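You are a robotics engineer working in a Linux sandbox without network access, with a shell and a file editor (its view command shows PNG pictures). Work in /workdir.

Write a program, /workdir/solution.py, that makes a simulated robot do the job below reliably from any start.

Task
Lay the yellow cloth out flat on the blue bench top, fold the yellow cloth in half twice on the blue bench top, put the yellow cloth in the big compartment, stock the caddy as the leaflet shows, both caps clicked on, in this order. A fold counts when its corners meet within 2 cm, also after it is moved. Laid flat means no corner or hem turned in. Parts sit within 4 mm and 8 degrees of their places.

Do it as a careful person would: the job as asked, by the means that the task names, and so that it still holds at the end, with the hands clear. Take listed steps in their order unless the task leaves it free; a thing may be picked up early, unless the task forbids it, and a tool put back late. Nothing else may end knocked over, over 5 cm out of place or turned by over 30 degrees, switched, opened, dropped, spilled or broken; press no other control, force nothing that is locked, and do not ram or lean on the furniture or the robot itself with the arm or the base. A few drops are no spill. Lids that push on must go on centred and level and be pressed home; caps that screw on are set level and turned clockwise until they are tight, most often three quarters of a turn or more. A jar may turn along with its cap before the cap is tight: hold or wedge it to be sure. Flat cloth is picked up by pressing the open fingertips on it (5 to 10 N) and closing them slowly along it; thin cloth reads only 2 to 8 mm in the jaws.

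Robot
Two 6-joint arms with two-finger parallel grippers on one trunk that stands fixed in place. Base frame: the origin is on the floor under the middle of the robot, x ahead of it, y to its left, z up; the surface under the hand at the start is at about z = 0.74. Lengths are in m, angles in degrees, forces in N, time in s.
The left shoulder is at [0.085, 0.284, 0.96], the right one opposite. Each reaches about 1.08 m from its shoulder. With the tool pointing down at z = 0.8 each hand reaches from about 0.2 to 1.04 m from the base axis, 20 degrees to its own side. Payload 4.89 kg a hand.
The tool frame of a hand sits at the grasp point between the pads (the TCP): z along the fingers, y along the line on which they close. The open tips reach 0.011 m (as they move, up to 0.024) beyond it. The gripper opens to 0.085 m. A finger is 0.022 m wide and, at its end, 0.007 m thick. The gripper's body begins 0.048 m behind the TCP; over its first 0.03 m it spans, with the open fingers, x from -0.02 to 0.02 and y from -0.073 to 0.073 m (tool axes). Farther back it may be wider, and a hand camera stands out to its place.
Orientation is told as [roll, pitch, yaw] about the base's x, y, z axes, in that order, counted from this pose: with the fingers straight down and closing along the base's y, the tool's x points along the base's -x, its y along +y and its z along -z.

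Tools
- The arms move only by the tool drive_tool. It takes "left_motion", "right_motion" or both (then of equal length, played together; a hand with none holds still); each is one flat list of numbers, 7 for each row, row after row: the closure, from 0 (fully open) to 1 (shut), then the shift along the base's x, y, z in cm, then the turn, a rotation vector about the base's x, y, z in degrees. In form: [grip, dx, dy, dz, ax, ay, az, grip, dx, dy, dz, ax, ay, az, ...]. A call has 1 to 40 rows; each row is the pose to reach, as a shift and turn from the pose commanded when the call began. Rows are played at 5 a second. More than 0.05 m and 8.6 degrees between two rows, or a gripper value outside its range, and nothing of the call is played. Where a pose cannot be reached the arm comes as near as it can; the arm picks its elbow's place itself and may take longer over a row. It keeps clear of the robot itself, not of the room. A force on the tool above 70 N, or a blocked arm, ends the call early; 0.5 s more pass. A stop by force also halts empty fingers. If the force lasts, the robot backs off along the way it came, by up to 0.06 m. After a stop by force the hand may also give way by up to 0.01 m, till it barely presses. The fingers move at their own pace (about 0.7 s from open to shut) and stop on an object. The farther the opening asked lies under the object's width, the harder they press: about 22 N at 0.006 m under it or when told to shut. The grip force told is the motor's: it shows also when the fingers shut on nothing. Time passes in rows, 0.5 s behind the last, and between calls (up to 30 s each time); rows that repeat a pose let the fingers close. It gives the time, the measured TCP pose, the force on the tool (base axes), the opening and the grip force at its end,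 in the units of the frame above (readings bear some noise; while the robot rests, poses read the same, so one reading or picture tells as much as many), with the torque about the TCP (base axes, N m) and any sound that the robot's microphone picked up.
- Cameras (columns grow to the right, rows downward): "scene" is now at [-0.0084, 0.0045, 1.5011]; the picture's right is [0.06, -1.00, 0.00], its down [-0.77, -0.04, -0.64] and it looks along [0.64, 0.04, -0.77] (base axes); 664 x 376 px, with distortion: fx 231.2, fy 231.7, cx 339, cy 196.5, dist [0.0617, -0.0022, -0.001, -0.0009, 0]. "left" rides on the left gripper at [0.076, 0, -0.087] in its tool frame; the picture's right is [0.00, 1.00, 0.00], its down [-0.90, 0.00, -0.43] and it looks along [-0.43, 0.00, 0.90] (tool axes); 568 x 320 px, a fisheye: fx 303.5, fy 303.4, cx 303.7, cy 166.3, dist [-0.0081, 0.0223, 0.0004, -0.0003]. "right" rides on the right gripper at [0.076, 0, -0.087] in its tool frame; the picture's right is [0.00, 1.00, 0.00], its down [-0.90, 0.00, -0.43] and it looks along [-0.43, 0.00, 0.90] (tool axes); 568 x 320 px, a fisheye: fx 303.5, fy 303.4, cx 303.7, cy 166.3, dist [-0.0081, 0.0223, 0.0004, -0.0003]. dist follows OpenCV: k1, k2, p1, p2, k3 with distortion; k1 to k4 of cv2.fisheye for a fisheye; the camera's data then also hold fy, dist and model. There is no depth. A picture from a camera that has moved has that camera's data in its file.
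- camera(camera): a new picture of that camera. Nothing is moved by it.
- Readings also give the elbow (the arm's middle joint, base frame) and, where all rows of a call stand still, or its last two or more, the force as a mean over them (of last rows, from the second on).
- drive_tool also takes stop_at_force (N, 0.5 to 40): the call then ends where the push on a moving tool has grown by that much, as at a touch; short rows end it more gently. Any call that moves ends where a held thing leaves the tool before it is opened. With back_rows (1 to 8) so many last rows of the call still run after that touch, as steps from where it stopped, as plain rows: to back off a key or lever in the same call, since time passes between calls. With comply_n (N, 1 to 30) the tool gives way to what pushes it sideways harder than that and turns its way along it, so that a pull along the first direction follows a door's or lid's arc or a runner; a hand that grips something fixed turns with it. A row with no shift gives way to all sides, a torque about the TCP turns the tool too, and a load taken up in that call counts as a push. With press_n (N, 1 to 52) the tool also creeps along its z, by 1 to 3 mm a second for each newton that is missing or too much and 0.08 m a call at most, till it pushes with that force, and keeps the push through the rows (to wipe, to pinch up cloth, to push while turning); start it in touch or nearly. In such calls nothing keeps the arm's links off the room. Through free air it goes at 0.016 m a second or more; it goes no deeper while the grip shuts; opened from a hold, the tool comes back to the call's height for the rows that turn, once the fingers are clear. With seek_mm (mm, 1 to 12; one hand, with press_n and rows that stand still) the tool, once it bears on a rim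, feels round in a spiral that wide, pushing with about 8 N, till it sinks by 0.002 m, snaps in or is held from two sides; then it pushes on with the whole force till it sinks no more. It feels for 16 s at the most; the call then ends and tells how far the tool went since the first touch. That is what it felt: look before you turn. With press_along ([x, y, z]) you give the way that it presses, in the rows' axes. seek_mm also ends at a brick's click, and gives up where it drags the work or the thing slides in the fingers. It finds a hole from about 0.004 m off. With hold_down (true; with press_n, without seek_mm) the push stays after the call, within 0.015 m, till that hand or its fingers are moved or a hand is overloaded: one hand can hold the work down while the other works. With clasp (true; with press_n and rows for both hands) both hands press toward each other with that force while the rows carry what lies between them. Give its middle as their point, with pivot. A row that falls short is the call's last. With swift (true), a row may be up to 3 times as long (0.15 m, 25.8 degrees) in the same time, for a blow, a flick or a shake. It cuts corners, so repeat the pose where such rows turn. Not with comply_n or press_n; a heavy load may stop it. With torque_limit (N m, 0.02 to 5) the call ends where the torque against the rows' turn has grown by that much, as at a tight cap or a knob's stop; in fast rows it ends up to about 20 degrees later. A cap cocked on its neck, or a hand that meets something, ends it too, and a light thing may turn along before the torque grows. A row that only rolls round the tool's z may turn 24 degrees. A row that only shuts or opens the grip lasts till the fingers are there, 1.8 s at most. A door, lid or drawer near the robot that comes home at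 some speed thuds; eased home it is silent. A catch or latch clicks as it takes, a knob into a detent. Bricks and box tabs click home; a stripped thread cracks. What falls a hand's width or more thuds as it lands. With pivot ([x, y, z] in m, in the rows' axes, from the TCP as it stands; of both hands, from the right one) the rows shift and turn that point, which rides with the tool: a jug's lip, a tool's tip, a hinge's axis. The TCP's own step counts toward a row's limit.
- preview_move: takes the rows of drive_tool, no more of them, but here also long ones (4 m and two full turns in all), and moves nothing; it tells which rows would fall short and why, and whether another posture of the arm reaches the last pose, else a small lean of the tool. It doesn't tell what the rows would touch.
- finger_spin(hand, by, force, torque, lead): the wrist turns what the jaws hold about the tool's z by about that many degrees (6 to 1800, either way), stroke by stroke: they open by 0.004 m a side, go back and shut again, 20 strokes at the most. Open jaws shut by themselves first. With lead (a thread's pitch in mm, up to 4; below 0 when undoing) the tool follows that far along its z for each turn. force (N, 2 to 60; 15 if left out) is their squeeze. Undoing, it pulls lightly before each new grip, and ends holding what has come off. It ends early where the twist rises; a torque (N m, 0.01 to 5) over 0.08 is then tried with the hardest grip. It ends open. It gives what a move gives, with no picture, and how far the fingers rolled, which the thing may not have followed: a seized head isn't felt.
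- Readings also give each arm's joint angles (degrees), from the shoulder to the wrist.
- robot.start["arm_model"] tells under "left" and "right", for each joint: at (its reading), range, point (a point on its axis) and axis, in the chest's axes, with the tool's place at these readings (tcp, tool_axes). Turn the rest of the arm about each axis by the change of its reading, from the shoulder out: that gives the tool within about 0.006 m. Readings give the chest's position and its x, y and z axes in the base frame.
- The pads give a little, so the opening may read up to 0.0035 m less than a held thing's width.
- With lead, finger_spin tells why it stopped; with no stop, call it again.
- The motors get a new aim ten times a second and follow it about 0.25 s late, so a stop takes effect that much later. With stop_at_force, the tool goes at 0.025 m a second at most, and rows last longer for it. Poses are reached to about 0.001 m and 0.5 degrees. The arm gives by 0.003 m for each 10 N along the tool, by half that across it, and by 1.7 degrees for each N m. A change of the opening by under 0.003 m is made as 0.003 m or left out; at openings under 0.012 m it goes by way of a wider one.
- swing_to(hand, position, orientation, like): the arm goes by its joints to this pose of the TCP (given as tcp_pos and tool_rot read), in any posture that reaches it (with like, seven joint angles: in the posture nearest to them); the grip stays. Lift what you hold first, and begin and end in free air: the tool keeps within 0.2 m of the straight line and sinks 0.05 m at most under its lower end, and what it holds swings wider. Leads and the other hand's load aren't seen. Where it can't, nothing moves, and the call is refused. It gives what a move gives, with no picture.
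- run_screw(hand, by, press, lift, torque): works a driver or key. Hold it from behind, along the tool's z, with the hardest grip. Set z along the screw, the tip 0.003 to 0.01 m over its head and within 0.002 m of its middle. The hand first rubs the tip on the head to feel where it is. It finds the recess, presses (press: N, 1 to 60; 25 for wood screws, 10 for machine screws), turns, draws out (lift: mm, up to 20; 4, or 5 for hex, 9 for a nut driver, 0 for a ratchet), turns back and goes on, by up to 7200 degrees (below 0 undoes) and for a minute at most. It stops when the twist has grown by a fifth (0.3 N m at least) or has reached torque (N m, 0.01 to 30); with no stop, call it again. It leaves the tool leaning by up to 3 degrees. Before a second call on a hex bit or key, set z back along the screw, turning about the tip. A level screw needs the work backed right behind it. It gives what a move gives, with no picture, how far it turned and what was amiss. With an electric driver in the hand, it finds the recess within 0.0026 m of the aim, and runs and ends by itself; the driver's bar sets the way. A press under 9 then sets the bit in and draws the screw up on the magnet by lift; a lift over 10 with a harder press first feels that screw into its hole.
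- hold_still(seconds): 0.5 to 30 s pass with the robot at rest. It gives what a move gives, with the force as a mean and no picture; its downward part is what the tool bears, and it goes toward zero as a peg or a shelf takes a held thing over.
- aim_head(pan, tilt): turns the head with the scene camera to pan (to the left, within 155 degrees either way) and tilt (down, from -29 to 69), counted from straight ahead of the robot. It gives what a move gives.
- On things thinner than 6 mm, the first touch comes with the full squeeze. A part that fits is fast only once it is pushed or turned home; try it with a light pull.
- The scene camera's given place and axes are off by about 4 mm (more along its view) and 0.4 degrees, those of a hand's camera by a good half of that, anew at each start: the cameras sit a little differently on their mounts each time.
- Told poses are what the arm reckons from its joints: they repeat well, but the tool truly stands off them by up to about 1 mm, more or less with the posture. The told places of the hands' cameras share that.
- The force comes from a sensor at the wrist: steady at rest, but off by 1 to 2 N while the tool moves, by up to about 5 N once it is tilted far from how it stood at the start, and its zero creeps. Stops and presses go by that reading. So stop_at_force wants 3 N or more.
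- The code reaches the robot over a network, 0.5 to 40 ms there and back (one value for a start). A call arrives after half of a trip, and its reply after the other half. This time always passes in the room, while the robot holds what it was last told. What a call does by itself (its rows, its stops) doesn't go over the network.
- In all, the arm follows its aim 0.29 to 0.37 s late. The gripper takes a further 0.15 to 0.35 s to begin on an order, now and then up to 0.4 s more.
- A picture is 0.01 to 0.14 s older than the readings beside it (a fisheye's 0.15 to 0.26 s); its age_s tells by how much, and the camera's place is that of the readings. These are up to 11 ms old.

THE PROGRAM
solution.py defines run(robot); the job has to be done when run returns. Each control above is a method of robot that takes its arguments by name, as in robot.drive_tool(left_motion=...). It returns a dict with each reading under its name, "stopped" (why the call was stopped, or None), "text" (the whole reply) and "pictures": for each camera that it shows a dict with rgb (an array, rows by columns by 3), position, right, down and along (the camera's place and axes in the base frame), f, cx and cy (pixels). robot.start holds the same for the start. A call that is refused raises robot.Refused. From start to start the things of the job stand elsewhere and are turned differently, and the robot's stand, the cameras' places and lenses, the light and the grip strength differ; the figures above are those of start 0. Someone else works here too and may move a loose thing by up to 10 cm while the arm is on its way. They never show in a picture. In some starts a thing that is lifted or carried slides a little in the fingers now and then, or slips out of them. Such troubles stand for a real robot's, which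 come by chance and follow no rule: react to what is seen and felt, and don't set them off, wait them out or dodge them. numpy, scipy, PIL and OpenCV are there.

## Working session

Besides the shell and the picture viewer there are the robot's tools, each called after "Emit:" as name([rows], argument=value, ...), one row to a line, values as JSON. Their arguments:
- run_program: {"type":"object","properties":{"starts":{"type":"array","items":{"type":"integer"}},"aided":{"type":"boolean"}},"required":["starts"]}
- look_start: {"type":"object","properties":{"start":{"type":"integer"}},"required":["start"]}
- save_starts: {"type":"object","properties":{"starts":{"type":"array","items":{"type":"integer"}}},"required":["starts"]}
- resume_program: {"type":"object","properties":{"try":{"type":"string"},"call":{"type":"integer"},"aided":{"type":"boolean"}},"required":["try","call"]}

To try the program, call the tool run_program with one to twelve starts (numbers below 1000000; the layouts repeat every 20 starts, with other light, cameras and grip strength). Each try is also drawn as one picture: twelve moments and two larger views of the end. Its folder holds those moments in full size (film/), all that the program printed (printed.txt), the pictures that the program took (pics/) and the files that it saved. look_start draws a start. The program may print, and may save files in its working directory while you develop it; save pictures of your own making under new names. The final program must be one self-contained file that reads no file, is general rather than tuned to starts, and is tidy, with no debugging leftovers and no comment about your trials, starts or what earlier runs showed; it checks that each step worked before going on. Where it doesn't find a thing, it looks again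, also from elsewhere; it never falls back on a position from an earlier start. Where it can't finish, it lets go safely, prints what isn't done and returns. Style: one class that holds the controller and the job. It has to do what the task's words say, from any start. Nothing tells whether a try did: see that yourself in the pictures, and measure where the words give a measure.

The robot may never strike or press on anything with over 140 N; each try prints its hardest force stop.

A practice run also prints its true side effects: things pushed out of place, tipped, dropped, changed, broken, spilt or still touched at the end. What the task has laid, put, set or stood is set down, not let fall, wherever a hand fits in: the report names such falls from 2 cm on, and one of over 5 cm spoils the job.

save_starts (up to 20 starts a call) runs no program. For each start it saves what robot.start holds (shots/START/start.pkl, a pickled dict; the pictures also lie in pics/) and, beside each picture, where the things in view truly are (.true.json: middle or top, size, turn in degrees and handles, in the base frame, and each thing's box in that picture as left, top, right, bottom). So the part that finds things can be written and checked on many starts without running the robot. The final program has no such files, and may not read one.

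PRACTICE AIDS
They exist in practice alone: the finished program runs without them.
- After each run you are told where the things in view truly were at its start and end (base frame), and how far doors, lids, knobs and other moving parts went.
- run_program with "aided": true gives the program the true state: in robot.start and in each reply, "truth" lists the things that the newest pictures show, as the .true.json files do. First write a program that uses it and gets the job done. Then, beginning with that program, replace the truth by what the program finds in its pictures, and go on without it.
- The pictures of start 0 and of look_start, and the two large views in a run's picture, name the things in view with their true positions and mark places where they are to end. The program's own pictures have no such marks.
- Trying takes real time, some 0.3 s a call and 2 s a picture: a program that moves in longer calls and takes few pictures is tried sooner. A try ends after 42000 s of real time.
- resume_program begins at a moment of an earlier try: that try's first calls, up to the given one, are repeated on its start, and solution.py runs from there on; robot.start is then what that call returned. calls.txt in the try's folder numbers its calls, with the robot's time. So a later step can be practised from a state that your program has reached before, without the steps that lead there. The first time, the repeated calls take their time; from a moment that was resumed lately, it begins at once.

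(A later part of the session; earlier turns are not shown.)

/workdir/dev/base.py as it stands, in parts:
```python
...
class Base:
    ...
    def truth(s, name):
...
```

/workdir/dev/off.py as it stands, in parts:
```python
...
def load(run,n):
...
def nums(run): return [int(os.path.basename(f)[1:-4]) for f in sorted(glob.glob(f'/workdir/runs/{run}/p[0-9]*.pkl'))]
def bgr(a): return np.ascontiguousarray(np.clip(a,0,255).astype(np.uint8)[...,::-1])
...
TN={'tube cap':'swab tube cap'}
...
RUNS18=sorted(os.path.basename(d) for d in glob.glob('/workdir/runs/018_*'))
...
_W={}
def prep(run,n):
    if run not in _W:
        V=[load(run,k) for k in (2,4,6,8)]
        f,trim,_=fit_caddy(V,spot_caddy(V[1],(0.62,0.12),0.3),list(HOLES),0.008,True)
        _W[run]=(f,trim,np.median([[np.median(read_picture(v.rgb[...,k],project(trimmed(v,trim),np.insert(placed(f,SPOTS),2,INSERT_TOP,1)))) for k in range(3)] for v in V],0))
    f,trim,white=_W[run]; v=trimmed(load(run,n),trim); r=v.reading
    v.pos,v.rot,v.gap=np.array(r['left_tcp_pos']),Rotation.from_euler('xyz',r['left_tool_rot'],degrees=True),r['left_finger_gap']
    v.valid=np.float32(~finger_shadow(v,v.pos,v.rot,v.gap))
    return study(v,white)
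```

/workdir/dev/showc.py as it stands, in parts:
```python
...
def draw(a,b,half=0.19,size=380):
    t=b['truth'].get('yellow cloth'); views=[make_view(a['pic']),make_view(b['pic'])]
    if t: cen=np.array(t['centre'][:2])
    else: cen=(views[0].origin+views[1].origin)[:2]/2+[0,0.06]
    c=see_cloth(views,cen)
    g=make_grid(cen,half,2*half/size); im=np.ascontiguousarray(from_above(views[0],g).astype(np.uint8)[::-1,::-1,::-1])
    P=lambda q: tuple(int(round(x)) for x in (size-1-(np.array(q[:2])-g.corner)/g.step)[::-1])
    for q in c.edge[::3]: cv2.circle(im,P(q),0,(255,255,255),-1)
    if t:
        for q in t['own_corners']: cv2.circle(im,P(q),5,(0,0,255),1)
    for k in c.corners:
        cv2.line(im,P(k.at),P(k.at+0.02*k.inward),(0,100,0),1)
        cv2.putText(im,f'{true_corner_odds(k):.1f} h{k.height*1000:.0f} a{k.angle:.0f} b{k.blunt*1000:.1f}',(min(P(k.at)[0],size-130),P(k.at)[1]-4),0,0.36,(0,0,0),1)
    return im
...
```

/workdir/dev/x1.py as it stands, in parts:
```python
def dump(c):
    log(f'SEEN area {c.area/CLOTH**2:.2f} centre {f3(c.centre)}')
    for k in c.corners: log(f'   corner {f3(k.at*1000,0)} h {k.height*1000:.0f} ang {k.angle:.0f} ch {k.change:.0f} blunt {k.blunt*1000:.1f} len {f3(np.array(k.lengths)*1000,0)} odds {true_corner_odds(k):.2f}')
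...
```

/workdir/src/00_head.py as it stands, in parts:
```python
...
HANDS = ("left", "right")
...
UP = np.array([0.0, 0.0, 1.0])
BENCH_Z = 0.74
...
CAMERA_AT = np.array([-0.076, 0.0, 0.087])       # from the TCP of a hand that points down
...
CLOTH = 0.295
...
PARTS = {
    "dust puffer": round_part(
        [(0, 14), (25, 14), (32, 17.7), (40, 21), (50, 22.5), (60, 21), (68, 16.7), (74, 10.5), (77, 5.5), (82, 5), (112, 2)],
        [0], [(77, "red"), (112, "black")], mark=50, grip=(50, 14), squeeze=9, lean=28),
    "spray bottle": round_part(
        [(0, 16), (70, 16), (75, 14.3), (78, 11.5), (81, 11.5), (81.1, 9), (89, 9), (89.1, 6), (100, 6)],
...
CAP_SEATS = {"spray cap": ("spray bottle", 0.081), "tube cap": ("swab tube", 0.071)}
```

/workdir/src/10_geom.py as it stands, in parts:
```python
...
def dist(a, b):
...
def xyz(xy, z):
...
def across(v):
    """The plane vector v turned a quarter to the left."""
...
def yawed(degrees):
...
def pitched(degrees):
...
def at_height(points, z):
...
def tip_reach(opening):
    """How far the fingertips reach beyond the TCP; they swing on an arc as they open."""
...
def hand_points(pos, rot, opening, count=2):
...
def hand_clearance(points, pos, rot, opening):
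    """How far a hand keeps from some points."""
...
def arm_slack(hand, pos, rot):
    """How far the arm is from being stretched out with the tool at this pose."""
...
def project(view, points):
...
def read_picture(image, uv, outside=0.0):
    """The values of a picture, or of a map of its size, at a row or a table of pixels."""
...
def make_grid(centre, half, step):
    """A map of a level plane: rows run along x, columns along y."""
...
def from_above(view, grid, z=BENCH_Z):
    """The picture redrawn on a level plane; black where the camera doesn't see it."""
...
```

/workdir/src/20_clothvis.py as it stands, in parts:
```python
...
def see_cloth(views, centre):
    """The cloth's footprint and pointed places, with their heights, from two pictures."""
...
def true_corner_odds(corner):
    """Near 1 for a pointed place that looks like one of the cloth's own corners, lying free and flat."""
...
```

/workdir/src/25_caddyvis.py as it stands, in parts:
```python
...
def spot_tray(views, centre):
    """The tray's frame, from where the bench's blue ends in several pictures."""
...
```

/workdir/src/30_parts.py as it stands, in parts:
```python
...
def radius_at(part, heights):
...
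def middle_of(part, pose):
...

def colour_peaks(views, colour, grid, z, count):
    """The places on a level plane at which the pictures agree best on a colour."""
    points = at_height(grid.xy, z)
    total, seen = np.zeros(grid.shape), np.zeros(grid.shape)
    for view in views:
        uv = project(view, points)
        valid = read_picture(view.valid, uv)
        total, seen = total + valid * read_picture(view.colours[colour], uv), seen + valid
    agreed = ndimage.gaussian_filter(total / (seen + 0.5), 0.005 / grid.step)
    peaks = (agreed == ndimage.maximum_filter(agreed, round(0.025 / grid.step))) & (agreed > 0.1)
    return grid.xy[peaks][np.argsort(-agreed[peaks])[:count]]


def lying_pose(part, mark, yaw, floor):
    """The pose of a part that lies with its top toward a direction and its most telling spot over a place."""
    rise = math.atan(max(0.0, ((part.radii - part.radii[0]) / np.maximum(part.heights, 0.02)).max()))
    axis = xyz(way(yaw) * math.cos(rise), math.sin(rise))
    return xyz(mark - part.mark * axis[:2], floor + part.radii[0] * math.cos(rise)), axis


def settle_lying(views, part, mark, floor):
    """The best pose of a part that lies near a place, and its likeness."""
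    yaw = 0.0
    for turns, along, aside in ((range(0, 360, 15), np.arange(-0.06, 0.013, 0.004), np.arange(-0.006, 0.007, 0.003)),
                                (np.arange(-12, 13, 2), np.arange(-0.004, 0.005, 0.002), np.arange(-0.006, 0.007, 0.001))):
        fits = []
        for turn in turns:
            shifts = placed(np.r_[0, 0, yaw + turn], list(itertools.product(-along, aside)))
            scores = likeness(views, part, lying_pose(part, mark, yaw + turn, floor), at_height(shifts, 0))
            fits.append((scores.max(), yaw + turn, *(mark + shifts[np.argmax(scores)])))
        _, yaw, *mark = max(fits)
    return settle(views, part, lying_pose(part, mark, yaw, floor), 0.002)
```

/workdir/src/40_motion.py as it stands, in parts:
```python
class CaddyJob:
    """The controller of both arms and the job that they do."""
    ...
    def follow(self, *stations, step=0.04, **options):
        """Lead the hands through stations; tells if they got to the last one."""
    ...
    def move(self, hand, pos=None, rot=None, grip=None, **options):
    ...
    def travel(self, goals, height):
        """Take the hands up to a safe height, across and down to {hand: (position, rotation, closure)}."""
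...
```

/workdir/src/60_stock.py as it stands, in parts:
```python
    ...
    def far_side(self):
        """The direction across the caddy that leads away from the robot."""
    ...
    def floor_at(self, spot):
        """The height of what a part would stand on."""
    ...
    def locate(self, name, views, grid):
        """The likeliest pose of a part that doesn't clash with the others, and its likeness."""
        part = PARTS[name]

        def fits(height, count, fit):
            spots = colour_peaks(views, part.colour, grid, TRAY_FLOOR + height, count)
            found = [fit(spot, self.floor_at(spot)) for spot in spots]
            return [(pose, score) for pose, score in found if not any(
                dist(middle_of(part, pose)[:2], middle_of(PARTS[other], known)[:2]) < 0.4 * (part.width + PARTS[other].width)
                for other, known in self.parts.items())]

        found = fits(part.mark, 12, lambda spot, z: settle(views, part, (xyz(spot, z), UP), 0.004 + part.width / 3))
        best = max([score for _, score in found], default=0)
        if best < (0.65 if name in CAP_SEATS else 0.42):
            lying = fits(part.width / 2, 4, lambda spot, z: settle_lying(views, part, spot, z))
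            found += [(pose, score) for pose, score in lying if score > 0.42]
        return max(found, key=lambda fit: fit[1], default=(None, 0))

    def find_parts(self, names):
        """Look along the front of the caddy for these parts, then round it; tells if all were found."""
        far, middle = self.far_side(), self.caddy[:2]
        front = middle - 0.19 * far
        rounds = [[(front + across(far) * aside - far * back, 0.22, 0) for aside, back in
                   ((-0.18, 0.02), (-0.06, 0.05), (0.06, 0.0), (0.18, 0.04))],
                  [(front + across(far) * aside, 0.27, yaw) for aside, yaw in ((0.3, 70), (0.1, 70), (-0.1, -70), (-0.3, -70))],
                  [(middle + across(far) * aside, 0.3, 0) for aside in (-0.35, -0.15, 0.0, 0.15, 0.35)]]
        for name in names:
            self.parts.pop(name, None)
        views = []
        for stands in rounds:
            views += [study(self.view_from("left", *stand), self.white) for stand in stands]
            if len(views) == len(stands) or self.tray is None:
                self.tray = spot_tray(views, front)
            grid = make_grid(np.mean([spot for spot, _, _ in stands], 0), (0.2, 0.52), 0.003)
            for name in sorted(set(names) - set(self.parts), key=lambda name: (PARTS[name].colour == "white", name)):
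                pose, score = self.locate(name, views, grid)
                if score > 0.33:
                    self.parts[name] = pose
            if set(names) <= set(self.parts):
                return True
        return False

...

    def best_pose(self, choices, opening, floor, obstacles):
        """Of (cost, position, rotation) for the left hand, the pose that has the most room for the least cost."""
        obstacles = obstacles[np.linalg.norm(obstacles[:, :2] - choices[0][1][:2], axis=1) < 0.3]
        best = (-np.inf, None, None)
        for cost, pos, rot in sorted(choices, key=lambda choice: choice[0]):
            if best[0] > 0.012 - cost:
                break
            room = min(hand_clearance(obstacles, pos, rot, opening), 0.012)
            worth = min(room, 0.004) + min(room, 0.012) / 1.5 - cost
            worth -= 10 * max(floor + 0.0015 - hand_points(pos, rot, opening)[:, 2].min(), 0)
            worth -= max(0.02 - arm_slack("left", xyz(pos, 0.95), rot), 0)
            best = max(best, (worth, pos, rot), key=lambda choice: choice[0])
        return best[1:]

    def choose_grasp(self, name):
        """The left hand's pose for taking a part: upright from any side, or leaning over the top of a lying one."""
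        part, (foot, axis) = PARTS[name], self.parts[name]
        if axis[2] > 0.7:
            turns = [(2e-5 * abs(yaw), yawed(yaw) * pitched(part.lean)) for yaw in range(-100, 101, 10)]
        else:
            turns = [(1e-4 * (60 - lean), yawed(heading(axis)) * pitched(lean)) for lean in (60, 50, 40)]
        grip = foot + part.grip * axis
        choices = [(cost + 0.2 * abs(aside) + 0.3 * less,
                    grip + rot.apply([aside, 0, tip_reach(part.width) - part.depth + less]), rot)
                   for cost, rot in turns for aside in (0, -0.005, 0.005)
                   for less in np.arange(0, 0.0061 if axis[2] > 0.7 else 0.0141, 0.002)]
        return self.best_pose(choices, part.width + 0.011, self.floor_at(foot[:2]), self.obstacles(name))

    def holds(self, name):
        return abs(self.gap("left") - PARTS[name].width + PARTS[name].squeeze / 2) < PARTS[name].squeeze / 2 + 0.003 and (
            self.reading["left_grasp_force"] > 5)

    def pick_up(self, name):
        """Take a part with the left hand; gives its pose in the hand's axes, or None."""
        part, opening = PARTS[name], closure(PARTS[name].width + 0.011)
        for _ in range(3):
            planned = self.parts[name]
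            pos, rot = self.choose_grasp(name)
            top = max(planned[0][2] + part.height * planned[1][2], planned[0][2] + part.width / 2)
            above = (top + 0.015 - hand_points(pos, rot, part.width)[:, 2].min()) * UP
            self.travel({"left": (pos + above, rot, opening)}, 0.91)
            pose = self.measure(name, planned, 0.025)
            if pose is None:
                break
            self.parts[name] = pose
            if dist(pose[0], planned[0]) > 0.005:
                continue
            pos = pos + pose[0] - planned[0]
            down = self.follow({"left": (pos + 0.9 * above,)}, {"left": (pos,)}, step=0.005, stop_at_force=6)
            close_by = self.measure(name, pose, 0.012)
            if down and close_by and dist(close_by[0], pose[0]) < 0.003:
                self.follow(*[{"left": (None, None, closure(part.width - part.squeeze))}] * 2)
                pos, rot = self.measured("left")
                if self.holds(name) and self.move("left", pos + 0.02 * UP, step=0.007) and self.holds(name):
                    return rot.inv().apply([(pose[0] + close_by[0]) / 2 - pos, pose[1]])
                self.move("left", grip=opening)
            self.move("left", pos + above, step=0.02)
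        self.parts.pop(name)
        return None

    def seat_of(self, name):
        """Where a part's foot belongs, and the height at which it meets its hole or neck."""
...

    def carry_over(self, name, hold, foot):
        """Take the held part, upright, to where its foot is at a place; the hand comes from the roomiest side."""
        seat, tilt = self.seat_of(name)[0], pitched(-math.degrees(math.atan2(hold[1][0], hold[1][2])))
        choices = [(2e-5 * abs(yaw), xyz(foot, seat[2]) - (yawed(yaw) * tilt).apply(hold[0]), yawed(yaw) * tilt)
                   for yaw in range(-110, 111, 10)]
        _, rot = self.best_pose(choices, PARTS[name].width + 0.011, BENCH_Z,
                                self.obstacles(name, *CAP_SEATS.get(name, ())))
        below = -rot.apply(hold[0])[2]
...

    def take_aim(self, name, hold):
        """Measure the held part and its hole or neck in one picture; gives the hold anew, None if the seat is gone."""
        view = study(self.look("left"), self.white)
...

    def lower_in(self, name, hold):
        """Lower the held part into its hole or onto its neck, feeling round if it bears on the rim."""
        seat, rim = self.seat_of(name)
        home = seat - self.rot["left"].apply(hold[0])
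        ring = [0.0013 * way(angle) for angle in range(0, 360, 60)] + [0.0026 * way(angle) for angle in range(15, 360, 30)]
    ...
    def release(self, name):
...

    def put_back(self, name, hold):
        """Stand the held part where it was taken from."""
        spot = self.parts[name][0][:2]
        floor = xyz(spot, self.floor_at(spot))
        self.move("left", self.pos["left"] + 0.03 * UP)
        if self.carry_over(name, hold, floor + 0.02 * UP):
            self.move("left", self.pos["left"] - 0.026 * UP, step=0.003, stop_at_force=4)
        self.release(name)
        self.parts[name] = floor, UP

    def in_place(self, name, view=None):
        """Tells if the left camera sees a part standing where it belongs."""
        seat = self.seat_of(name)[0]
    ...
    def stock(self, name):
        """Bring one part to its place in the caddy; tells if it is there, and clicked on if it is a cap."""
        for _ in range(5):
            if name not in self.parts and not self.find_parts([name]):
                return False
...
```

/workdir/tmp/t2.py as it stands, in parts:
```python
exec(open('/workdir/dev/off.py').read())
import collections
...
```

```bash
cd /workdir; grep -E "camera|fit_caddy|RES" runs/019_start37/log.txt | head -36 | cut -c1-110; grep -c "seek" runs/019_*/calls.txt;  python3 dev/pm.py 019_start37 3 0.85 16 18 20 22 24 26 28 30 32 47 49 53
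```

```text
#2 camera scene find_caddy
#4 camera left view_from<find_caddy
#6 camera left view_from<find_caddy
   .. fit_caddy [0.5710 0.2199 87.5293][0.0 -0.0 0.0 -0.0 0.0 0.0]0.98 0.1s
#8 camera left view_from<calibrate
#10 camera left view_from<calibrate
#12 camera left view_from<calibrate
#14 camera left view_from<calibrate
   .. fit_caddy [0.5705 0.2217 87.7371][0.1 -2.4 0.6 4.0 -7.0 0.1]0.97 0.3s
RES caddy True True
#16 camera left view_from<find_parts
#18 camera left view_from<find_parts
#20 camera left view_from<find_parts
#22 camera left view_from<find_parts
#24 camera left view_from<find_parts
#26 camera left view_from<find_parts
#28 camera left view_from<find_parts
#30 camera left view_from<find_parts
#32 camera left view_from<find_parts
#34 camera left view_from<find_parts
#36 camera left view_from<find_parts
#38 camera left view_from<find_parts
#40 camera left view_from<find_parts
RES parts False
#42 camera left measure<pick_up
#44 camera left measure<pick_up
#48 camera left take_aim<g
   .. fit_caddy [0.5761 0.2222 93.7819][-0.0 0.0 0.0 -0.0 0.0 -0.0]0.13 0.1s
#55 camera left view_from<find_caddy
#57 camera left view_from<find_caddy
   .. fit_caddy [0.5708 0.2220 87.7255][0.0 0.0 -0.0 0.0 0.0 0.0]0.98 0.1s
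#59 camera left measure<pick_up
#61 camera left measure<pick_up
#65 camera left take_aim<g
   .. fit_caddy [0.5710 0.2242 87.4891][-0.0 0.0 0.0 -0.0 0.0 -0.0]0.14 0.1s
#72 camera left view_from<find_caddy
runs/019_start21/calls.txt:0
runs/019_start22/calls.txt:0
runs/019_start27/calls.txt:0
runs/019_start37/calls.txt:0
```

View /workdir/tmp/a.png

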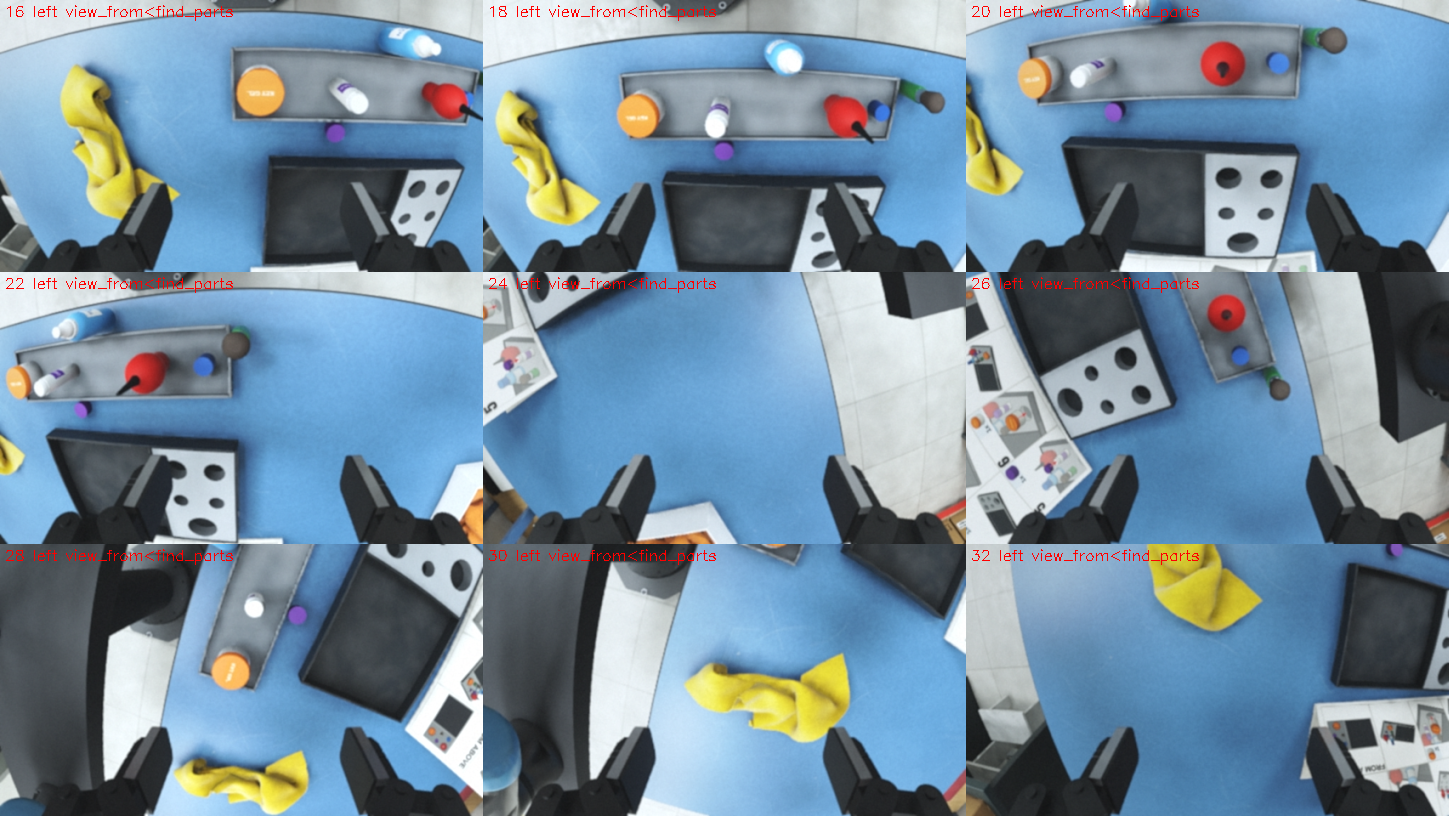

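```bash
cd /workdir; grep -B2 -A1 "camera left take_aim" runs/019_start37/log.txt | head -4 | cut -c1-150; grep -A1 "camera left take_aim" runs/019_start2[127]/log.txt | grep fit_caddy | awk '{print $(NF-1)}' | sed 's/.*]//' | tr '\n' ' '; python3 dev/pm.py 019_start37 2 1 44 48
```

```text
#47 t121.1 travel<carry_over L[0.5192 0.3489 0.9174][-0 28 -50] F[-0.1 -1.3 -0.5] g39.3/7 
  > carry_over dust puffer -> True
#48 camera left take_aim<g
   .. fit_caddy [0.5761 0.2222 93.7819][-0.0 0.0 0.0 -0.0 0.0 -0.0]0.13 0.1s
0.58 1.00 1.00 1.00 0.72 0.73 1.00 1.00 0.69 0.69 0.66 1.00 1.00 1.00 0.72 
```

View /workdir/tmp/a.png

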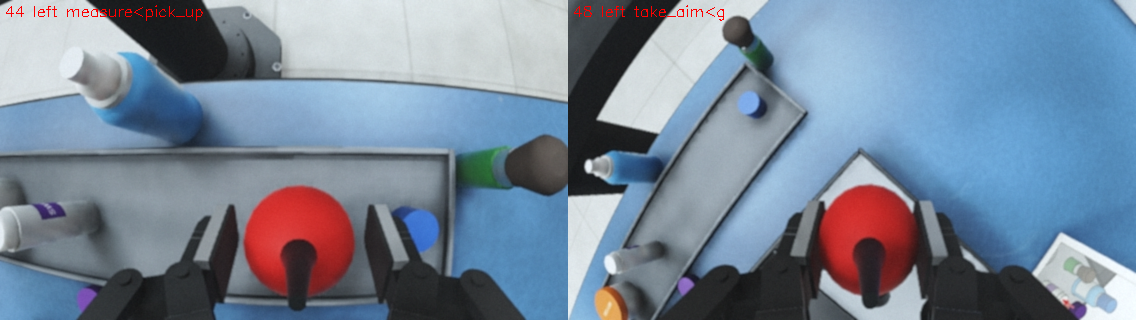

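```bash
cd /workdir; python3 - <<'E'
s=open('src/30_parts.py').read()
a=s.index('def colour_peaks'); b=s.index('def lying_pose')
s=s[:a]+'''def colour_peaks(views, colour, grid, z, radius, count):
    """The places on a level plane at which the pictures agree best on a spot of a colour."""
    points = at_height(grid.xy, z)
    total, seen = np.zeros(grid.shape), np.zeros(grid.shape)
    for view in views:
        uv = project(view, points)
        valid = read_picture(view.valid, uv)
        total, seen = total + valid * read_picture(view.colours[colour], uv), seen + valid
    size = 0.7 * radius / grid.step
    xx, xy, yy = (-size ** 2 * ndimage.gaussian_filter(total / (seen + 0.5), size, order) for order in ((2, 0), (1, 1), (0, 2)))
    spot = (xx + yy) / 2 - 0.8 * np.hypot((xx - yy) / 2, xy)
    peaks = (spot == ndimage.maximum_filter(spot, round(0.025 / grid.step))) & (spot > 0.02)
    return grid.xy[peaks][np.argsort(-spot[peaks])[:count]]


'''+s[b:]
s=s.replace("np.arange(-0.06, 0.013, 0.004)","np.arange(-part.mark, part.height - part.mark + 0.004, 0.004)")
open('src/30_parts.py','w').write(s)
s=open('src/60_stock.py').read()
s=s.replace("TRAY_FLOOR + height, count)","TRAY_FLOOR + height, radius_at(part, part.mark), count)").replace("fits(part.mark, 12,","fits(part.mark, 8,")
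a=s.index('        rounds = [['); b=s.index('        for name in names:\n            self.parts.pop')
s=s[:a]+'''        rounds = [[(front + across(far) * aside - far * back, height) for aside, back, height in stands] for stands in (
            ((-0.19, 0.03, 0.24), (-0.06, 0.06, 0.24), (0.06, 0.02, 0.24), (0.19, 0.06, 0.24)),
            ((0.3, 0.04, 0.3), (0.12, 0.09, 0.2), (0.0, -0.03, 0.2), (-0.12, 0.09, 0.2), (-0.3, 0.04, 0.3)),
            ((-0.35, -0.17, 0.3), (-0.15, -0.13, 0.3), (0.0, -0.17, 0.3), (0.15, -0.13, 0.3), (0.35, -0.17, 0.3)))]
'''+s[b:]
s=s.replace("[spot for spot, _, _ in stands]","[spot for spot, _ in stands]")
s=s.replace('self.reading["left_grasp_force"] > 5','self.reading["left_grasp_force"] > 2')
a=s.index('    def best_pose'); b=s.index('    def choose_grasp')
s=s[:a]+'''    def best_pose(self, choices, opening, floor, obstacles):
        """Of (cost, positions, rotation) for the left hand, the one that has the most room for the least cost."""
        obstacles = obstacles[np.linalg.norm(obstacles[:, :2] - choices[0][1][0][:2], axis=1) < 0.35]
        best = (-np.inf, None, None)
        for cost, places, rot in sorted(choices, key=lambda choice: choice[0]):
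            if best[0] > 0.012 - cost:
                break
            room = min(hand_clearance(obstacles, pos, rot, opening) for pos in places)
            worth = min(room, 0.004) + min(room, 0.012) / 1.5 - cost
            worth -= 10 * max(floor + 0.0015 - hand_points(places[0], rot, opening)[:, 2].min(), 0)
            worth -= max(0.02 - arm_slack("left", xyz(places[-1], 0.96), rot), 0)
            best = max(best, (worth, places, rot), key=lambda choice: choice[0])
        return best[1:]

'''+s[b:]
s=s.replace('''                    grip + rot.apply([aside, 0, tip_reach(part.width) - part.depth + less]), rot)''','''                    [grip + rot.apply([aside, 0, tip_reach(part.width) - part.depth + less])], rot)''')
s=s.replace("            pos, rot = self.choose_grasp(name)","            (pos,), rot = self.choose_grasp(name)")
a=s.index('    def carry_over'); b=s.index('    def take_aim')
s=s[:a]+'''    def carry_over(self, name, hold, seat, rim):
        """Take the held part, upright and from the roomiest side, to where the camera sees past it to its seat."""
        choices = []
        for yaw in range(-110, 111, 10):
            rot = yawed(yaw) * pitched(-math.degrees(math.atan2(hold[1][0], hold[1][2])))
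            home, sight = seat - rot.apply(hold[0]), rot.apply([0.3, 0, -1])
            above = home + (max(rim + 0.05, 0.87) - seat[2]) * UP
            camera = above + rot.apply(CAMERA_AT)
            aside = seat - camera - sight * (rim - camera[2]) / sight[2]
            choices.append((2e-5 * abs(yaw), [home, home + 0.03 * UP, above, above + xyz(aside, 0)], rot))
        places, rot = self.best_pose(choices, PARTS[name].width + 0.011, BENCH_Z,
                                     self.obstacles(name, *CAP_SEATS.get(name, ())))
        return self.travel({"left": (places[-1], rot)}, 0.878 + places[0][2] - seat[2]) and self.holds(name)

'''+s[b:]
a=s.index('    def put_back'); b=s.index('    def in_place')
s=s[:a]+'''    def put_back(self, name, hold):
        """Stand the held part where it was taken from."""
        spot = middle_of(PARTS[name], self.parts[name])[:2]
        foot = xyz(spot, self.floor_at(spot))
        if self.carry_over(name, hold, foot, foot[2]):
            home = foot - self.rot["left"].apply(hold[0])
            self.follow({"left": (xyz(home, self.pos["left"][2]),)}, {"left": (home + 0.03 * UP,)}, step=0.02)
            self.move("left", home - 0.006 * UP, step=0.003, stop_at_force=4)
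        self.release(name)
        self.parts[name] = foot, UP

'''+s[b:]
s=s.replace('''            seat, rim = self.seat_of(name)
            if self.carry_over(name, hold, xyz(seat, rim + (0.045 if name in CAP_SEATS else 0.09))):''','''            if self.carry_over(name, hold, *self.seat_of(name)):''')
s=s.replace('''        for _ in range(5):
            if name not in self.parts and''','''        if name in CAP_SEATS and CAP_SEATS[name][0] not in self.stocked:
            return False
        for _ in range(5):
            if name not in self.parts and''')
open('src/60_stock.py','w').write(s)
s=open('src/00_head.py').read().replace("squeeze=9","squeeze=10"); open('src/00_head.py','w').write(s)
s=open('dev/off.py').read()
s=s.replace("V=[load(run,k) for k in (2,4,6,8)]","V=[load(run,k) for k in ((2,4,6,8) if run<'019' else [n for n in nums(run)[:14] if 'calibrate' in load(run,n).tag and load(run,n).cam=='left'])]").replace("(0.62,0.12),0.3)","(0.62,0.15),0.3)")
open('dev/off.py','w').write(s)
E
cat > tmp/a.py <<'E'
exec(open('/workdir/dev/off.py').read())
import time
class R: 
    start={f'{h}_{k}':v for h in HANDS for k,v in dict(finger_gap=.08,tcp_pos=[0,0,1],tool_rot=[0,0,0],wrist_force=[0,0,0]).items()}
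for run in RUNS18+['019_start21','019_start22','019_start27','019_start37']:
    V=[prep(run,n) for n in ((10,12,14,16) if run<'019' else (16,18,20,22))]; t0=time.time()
    j=CaddyJob(R); j.caddy=_W[run][0]; front=j.caddy[:2]-0.19*j.far_side(); j.tray=spot_tray(V,front)
    grid=make_grid(front,(0.2,0.52),0.003); out=[]
    for name in sorted(PARTS, key=lambda name: (PARTS[name].colour == "white", name)):
        ps,sc=j.locate(name,V,grid); t=V[-1].truth[TN.get(name,name)]
        if sc>0.33: j.parts[name]=ps
        out.append(f'{name[-6:]} {sc:.2f}'+('' if ps is None else f"({dist(middle_of(PARTS[name],ps),t['centre'])*1000:.0f}{'L' if ps[1][2]<.7 else ''})"))
    print(run[-2:],' | '.join(out),f'{time.time()-t0:.1f}')
E
python3 tmp/a.py
```

```text
21 puffer 0.74(1) | el pot 0.75(0) |  brush 0.62(1) | ay cap 0.70(2) | be cap 0.84(1) | bottle 0.53(1) | b tube 0.66(2) 4.1
22 puffer 0.76(1) | el pot 0.74(1) |  brush 0.52(1L) | ay cap 0.66(2) | be cap 0.80(1) | bottle 0.50(1) | b tube 0.65(1) 5.0
23 puffer 0.75(1) | el pot 0.74(0) |  brush 0.65(1) | ay cap 0.77(1) | be cap 0.78(0) | bottle 0.46(2) | b tube 0.59(1) 4.5
24 puffer 0.75(1) | el pot 0.75(0) |  brush 0.70(1) | ay cap 0.75(1) | be cap 0.84(1) | bottle 0.55(1) | b tube 0.60(1) 4.0
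26 puffer 0.74(1) | el pot 0.68(1) |  brush 0.65(1) | ay cap 0.70(2) | be cap 0.74(1) | bottle 0.44(1) | b tube 0.58(1) 3.8
27 puffer 0.69(2) | el pot 0.68(1) |  brush 0.60(2) | ay cap 0.67(3) | be cap 0.84(2) | bottle 0.59(2) | b tube 0.55(3) 4.1
28 puffer 0.74(1) | el pot 0.74(0) |  brush 0.66(1) | ay cap 0.62(1) | be cap 0.85(1) | bottle 0.63(1) | b tube 0.68(1) 5.3
30 puffer 0.68(2) | el pot 0.72(1) |  brush 0.59(2) | ay cap 0.54(3) | be cap 0.82(2) | bottle 0.50(2) | b tube 0.59(2) 4.3
31 puffer 0.70(1) | el pot 0.71(1) |  brush 0.66(1) | ay cap 0.72(1) | be cap 0.60(1) | bottle 0.51(1) | b tube 0.57(1) 4.2
32 puffer 0.68(1) | el pot 0.75(1) |  brush 0.62(1) | ay cap 0.77(1) | be cap 0.77(2) | bottle 0.52(1) | b tube 0.59(1) 3.8
34 puffer 0.73(1) | el pot 0.53(1) |  brush 0.57(1) | ay cap 0.67(1) | be cap 0.82(1) | bottle 0.56(1) | b tube 0.57(1) 4.3
37 puffer 0.76(0) | el pot 0.74(0) |  brush 0.59(1) | ay cap 0.61(1) | be cap 0.68(1) | bottle 0.59(1) | b tube 0.58(1) 4.3
21 puffer 0.78(0) | el pot 0.75(1) |  brush 0.62(1) | ay cap 0.68(1) | be cap 0.84(1) | bottle 0.56(1) | b tube 0.64(1) 3.9
22 puffer 0.78(1) | el pot 0.74(1) |  brush 0.53(1L) | ay cap 0.69(1) | be cap 0.81(1) | bottle 0.53(1) | b tube 0.63(1) 5.9
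27 puffer 0.69(2) | el pot 0.69(1) |  brush 0.62(2) | ay cap 0.71(2) | be cap 0.84(1) | bottle 0.62(2) | b tube 0.56(2) 4.0
37 puffer 0.76(0) | el pot 0.62(0) |  brush 0.56(1) | ay cap 0.57(1) | be cap 0.75(1) | bottle 0.54(0) | b tube 0.57(1) 4.6
```

```bash
cd /workdir; ls -d runs/006_* runs/005_* runs/004_*; cat dev/showc.py | head -30; cat > tmp/a.py <<'E'
exec(open('/workdir/dev/off.py').read())
rows=[]
for d in sorted(glob.glob('runs/006_*')):
    run=os.path.basename(d); ns=[n for n in nums(run) if load(run,n).cam=='right']; row=[]
    for a,b in list(zip(ns[::2],ns[1::2]))[:4]:
        V=[load(run,a),load(run,b)]; t=V[1].truth['yellow cloth']; c=see_cloth(V,t['centre'][:2])
        g=make_grid(t['centre'][:2],0.2,0.0018); im=bgr(from_above(V[0],g)[::-1,::-1]); px=lambda p:tuple(int(x) for x in (np.array(g.shape)-1-(np.array(p[:2])-g.corner)/g.step)[::-1])
        for k,p in enumerate(t['own_corners']): cv2.putText(im,str(k),px(p),0,0.4,(0,0,255),1); cv2.circle(im,px(p),2,(0,0,255),-1)
        for k in c.corners: cv2.circle(im,px(k.at),int(2+8*true_corner_odds(k)),(0,0,0),1)
        cv2.putText(im,run[9:]+f' {c.area/CLOTH**2:.2f}',(2,12),0,0.45,(255,255,255),1); row.append(im)
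    rows.append(np.hstack(row+[row[0]*0]*(4-len(row))))
if len(rows)%2: rows.append(rows[0]*0)
cv2.imwrite('tmp/a.png',np.vstack([np.hstack(rows[i:i+2]) for i in range(0,len(rows),2)]))
E
python3 tmp/a.py
```

```text
runs/004_start10
runs/004_start11
runs/004_start17
runs/004_start19
runs/005_start11
runs/006_start0
runs/006_start1
runs/006_start13
runs/006_start14
runs/006_start15
runs/006_start18
runs/006_start2
runs/006_start7
runs/006_start9
import sys,pickle,glob; sys.path.insert(0,'/workdir'); sys.path.insert(0,'/workdir/dev')
from solution import *
from mont import mont
def pairs(run):
    P=[pickle.load(open(f,'rb'))|{'f':f} for f in sorted(glob.glob(run+'/p*.pkl'))]
    P=[p for p in P if p['tag'].startswith('survey_cloth')]
    return [(P[i],P[i+1]) for i in range(0,len(P)-1,2)]
def draw(a,b,half=0.19,size=380):
    t=b['truth'].get('yellow cloth'); views=[make_view(a['pic']),make_view(b['pic'])]
    if t: cen=np.array(t['centre'][:2])
    else: cen=(views[0].origin+views[1].origin)[:2]/2+[0,0.06]
    c=see_cloth(views,cen)
    g=make_grid(cen,half,2*half/size); im=np.ascontiguousarray(from_above(views[0],g).astype(np.uint8)[::-1,::-1,::-1])
    P=lambda q: tuple(int(round(x)) for x in (size-1-(np.array(q[:2])-g.corner)/g.step)[::-1])
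    for q in c.edge[::3]: cv2.circle(im,P(q),0,(255,255,255),-1)
    if t:
        for q in t['own_corners']: cv2.circle(im,P(q),5,(0,0,255),1)
    for k in c.corners:
        cv2.line(im,P(k.at),P(k.at+0.02*k.inward),(0,100,0),1)
        cv2.putText(im,f'{true_corner_odds(k):.1f} h{k.height*1000:.0f} a{k.angle:.0f} b{k.blunt*1000:.1f}',(min(P(k.at)[0],size-130),P(k.at)[1]-4),0,0.36,(0,0,0),1)
    return im
if __name__=='__main__':
    ims=[];L=[]
    for r in sys.argv[1:]:
        r,*ix=r.split(':'); pp=pairs('runs/'+r)
        for k in (map(int,ix[0].split(',')) if ix else range(len(pp))):
            ims.append(draw(*pp[k])); L.append(f'{r}:{k}')
    mont(ims,'tmp/a.png',min(5,len(ims)),1,L)
```

View /workdir/tmp/a.png

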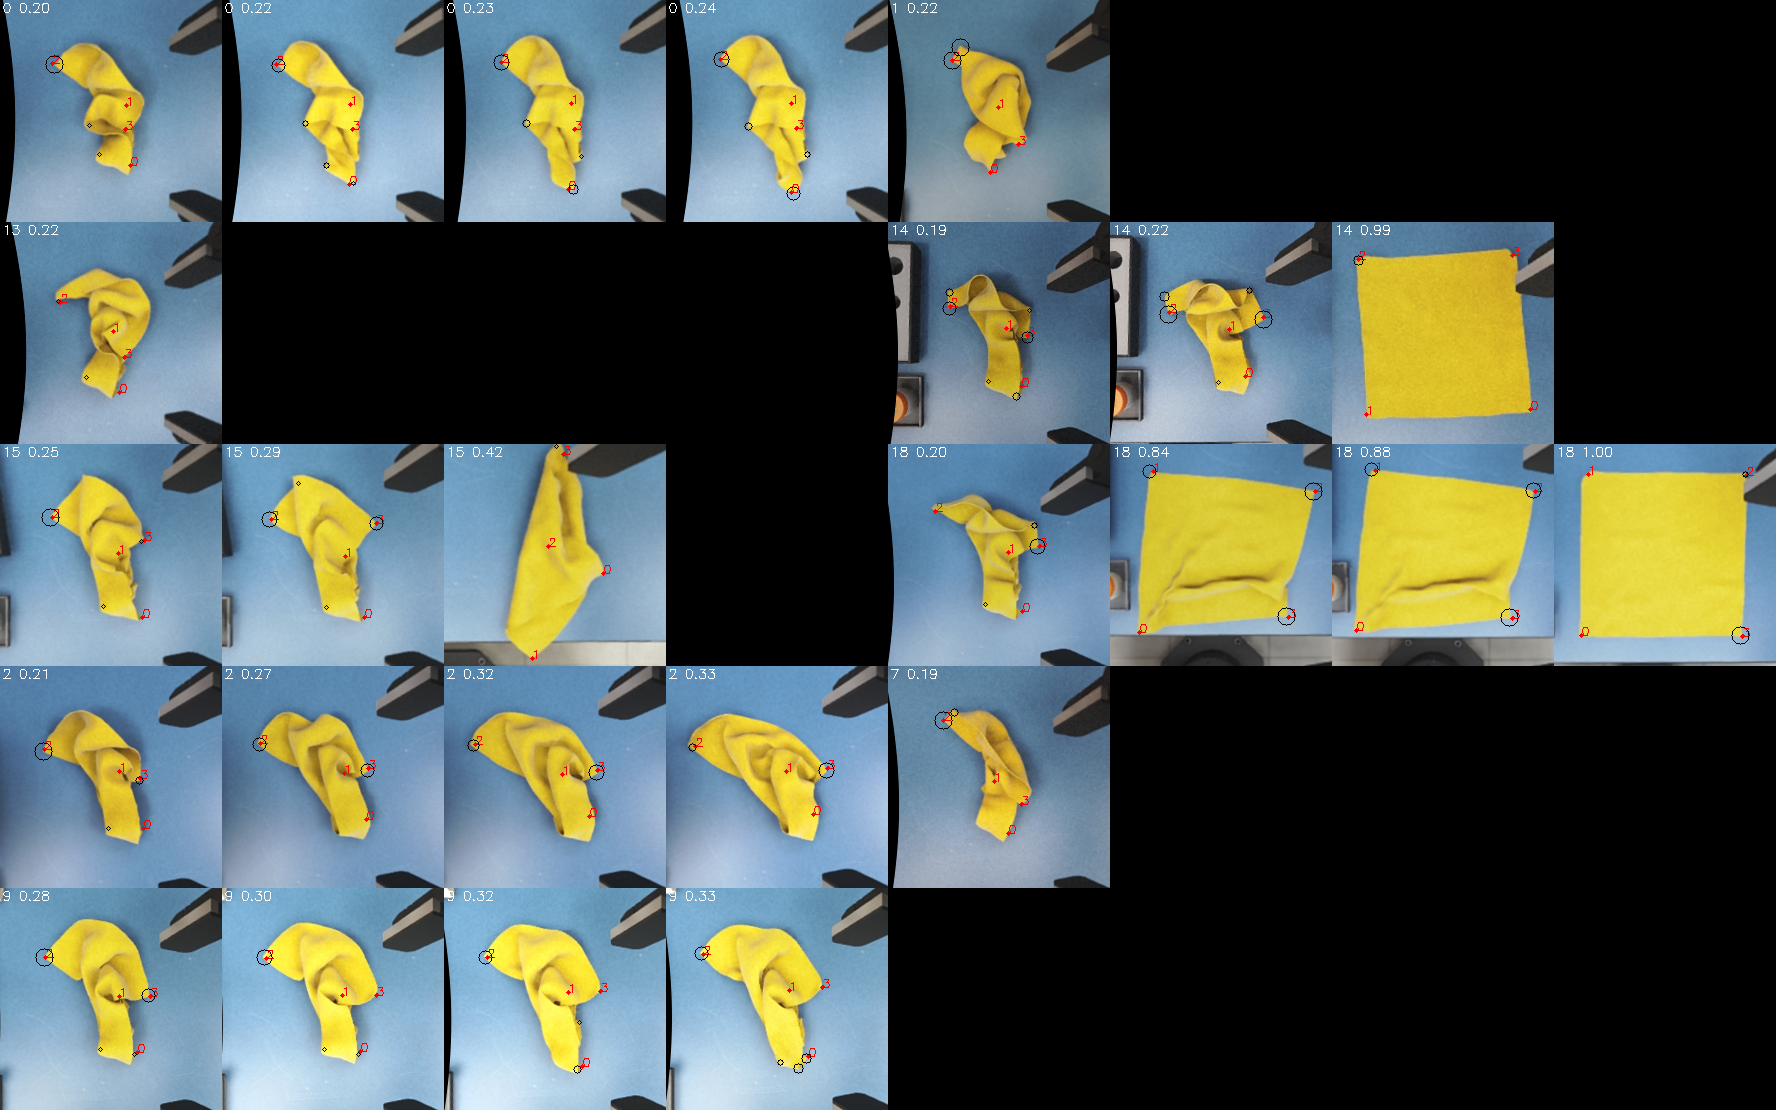

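```bash
cd /workdir; grep -n -B3 -A6 "released" runs/014_start18/log.txt | cut -c1-215 | head -24; grep -h -E "pinched|pinch L" runs/006_start2/log.txt runs/006_start14/log.txt | grep -B1 pinched | grep -o -E "g[0-9.]+/[0-9]+|pinched.*" | tr '\n' ' '; python3 - <<'E'
import json,glob,numpy as np
for s in range(20):
    tr=json.load(open(glob.glob(f'/workdir/shots/{s}/pics/*scene.true.json')[0])); tr=tr if isinstance(tr,list) else tr['things']; T={t['name']:t for t in tr}
    b=T['blue bench top']['top']; L=T.get('caddy leaflet'); 
    ys=[t['centre'][1] for n,t in T.items() if n.split()[-1] in('bottle','puffer','pot','brush','tube','cap')]
    a=np.radians(L['yaw']); u=np.array([np.cos(a),np.sin(a)]); w=np.array([-u[1],u[0]]); e=np.array(L['centre'][:2])+u*.21
    c=np.array(T['yellow cloth']['own_corners'])
    print(s,'near %.2f right %.2f'%(b[0]-.39,b[1]-.77),'parts y>%.2f'%min(ys),'leaf',np.round(e-w*.096,2),np.round(e+w*.096,2),'c2',c[2,:2].round(2),'c0',c[0,:2].round(2),[n for n in T if n.split()[-1] not in('bottle','puffer','pot','brush','tube','cap','top','compartment','caddy','leaflet','tray','cloth')])
E
```

```text
29-#27 t159.7 draglay L[0.7030 -0.0558 0.7692][0 0 90] F[-0.3 -0.9 0.8] g2.4/41 R[0.7027 -0.3239 0.7688][0 0 -90] F[-1.2 1.0 2.9] g2.4/40 
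30-#28 t161.8 let_go L[0.7029 -0.0558 0.7692][0 0 90] F[-0.4 0.0 0.6] g45.6/0 R[0.7026 -0.3240 0.7680][0 0 -90] F[-0.7 0.3 1.0] g44.8/0 
31-#29 t163.1 let_go L[0.7029 -0.0561 0.8288][0 0 90] F[-0.5 -0.2 0.3] g45.2/0 R[0.7023 -0.3239 0.8281][0 0 -90] F[0.2 -0.3 -0.4] g44.8/0 
32:RES  released cloth [440 -45 1][716 -52 1][726 -321 15][450 -341 1] open 0.97 top 18
33-#30 t165.2  L[0.7086 -0.0654 0.7679][0 0 90] F[-0.4 0.0 0.5] g0.0/33 R[0.7180 -0.3075 0.7676][0 0 -90] F[0.0 -0.2 1.0] g0.0/33 
34-#31 t167.4  L[0.7477 -0.0621 0.7661][0 0 90] F[-1.6 -0.7 4.2] g0.0/32 R[0.7574 -0.3114 0.7657][0 0 -90] F[-1.4 0.4 3.0] g0.0/33 
35-#32 t168.7  L[0.7480 -0.0618 0.8243][0 0 90] F[0.0 0.1 -0.1] g0.0/33 R[0.7575 -0.3115 0.8244][0 0 -90] F[-0.1 0.1 -0.1] g0.0/33 
36-RES P -5 40 iron 1 [2.4 2.4] held [1 2] z [1 1 8 1] 1.0 top 9 sides [291 287 290 294]
37-#33 t172.2 travel L[0.5009 0.1009 0.9497][-0 -0 0] F[0.5 -0.5 0.2] g0.0/33 R[0.5903 -0.2813 1.0783][0 25 -90] F[0.1 1.0 -0.7] g85.3/0 
38-#34 camera right 
--
44-#40 t187.2 draglay L[0.4775 -0.0577 0.7711][-0 0 90] F[1.4 -0.7 5.3] g2.0/41 R[0.4770 -0.3234 0.7695][-0 -0 -90] F[0.4 0.7 0.7] g1.6/41 
45-#41 t189.6 let_go L[0.4773 -0.0580 0.7719][-1 0 90] F[0.1 -0.1 0.4] g45.2/0 R[0.4771 -0.3233 0.7695][-0 -0 -90] F[0.3 0.1 1.0] g45.6/0 
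46-#42 t191.1 let_go L[0.4770 -0.0568 0.8288][-0 0 90] F[-0.1 -0.1 -0.2] g45.2/0 R[0.4763 -0.3234 0.8285][-0 -0 -90] F[0.0 0.6 -0.5] g45.6/0 
47:RES  released cloth [452 -47 11][732 -30 1][739 -317 2][464 -332 5] open 0.96 top 19
48-#43 t193.2  L[0.4600 -0.0613 0.7680][0 0 90] F[-0.1 -0.2 0.9] g0.0/33 R[0.4710 -0.3183 0.7680][-0 -0 -90] F[0.2 -0.2 0.4] g0.0/33 
49-#44 t195.6  L[0.4204 -0.0575 0.7658][-0 0 90] F[0.7 0.2 3.2] g0.0/32 R[0.4320 -0.3224 0.7653][0 -0 -90] F[1.5 0.7 5.3] g0.0/32 
50-#45 t197.1  L[0.4199 -0.0575 0.8244][-0 0 90] F[-0.3 0.3 -0.3] g0.0/32 R[0.4306 -0.3220 0.8241][-0 -0 -90] F[0.7 0.3 -0.4] g0.0/33 
51-RES P -5 40 iron 0 [2.0 1.6] held [0 3] z [4 1 2 2] 1.0 top 10 sides [292 289 293 294]
52-#46 t200.6 travel L[0.4997 0.1004 0.9495][0 -0 -0] F[-0.3 -0.3 0.2] g0.0/32 R[0.5897 -0.2813 1.0795][0 25 -90] F[-1.1 0.8 -0.5] g84.8/0 
53-#47 camera right 
g1.2/31 g0.0/25 pinched False 0.032 g1.6/31 g0.0/25 pinched False 0.032 g1.6/30 g0.0/31 pinched False 0.032 g0.0/30 g0.0/30 pinched False 0.032 g1.6/38 g2.0/38 pinched True 0.032 0 near 0.39 right -0.45 parts y>0.10 leaf [0.79 0.13] [0.98 0.11] c2 [ 0.72 -0.07] c0 [ 0.54 -0.21] []
1 near 0.29 right -0.60 parts y>-0.04 leaf [ 0.81 -0.03] [0.99 0.03] c2 [ 0.66 -0.16] c0 [ 0.46 -0.23] []
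2 near 0.44 right -0.50 parts y>0.05 leaf [0.83 0.06] [1.02 0.06] c2 [ 0.78 -0.06] c0 [ 0.64 -0.23] []
3 near 0.29 right -0.50 parts y>0.05 leaf [0.7  0.02] [0.89 0.03] c2 [ 0.59 -0.06] c0 [ 0.4  -0.16] []
4 near 0.34 right -0.60 parts y>-0.05 leaf [ 0.78 -0.06] [ 0.97 -0.05] c2 [ 0.65 -0.13] c0 [ 0.5  -0.31] []
5 near 0.44 right -0.45 parts y>0.11 leaf [0.87 0.12] [1.06 0.12] c2 [ 0.68 -0.03] c0 [ 0.52 -0.2 ] []
6 near 0.34 right -0.50 parts y>0.05 leaf [ 0.82 -0.04] [ 1.01 -0.01] c2 [ 0.61 -0.03] c0 [ 0.43 -0.13] []
7 near 0.39 right -0.60 parts y>-0.05 leaf [ 0.83 -0.14] [ 1.02 -0.12] c2 [ 0.72 -0.21] c0 [ 0.52 -0.33] []Traceback (most recent call last):
  File "<stdin>", line 6, in <module>
TypeError: 'NoneType' object is not subscriptable
```

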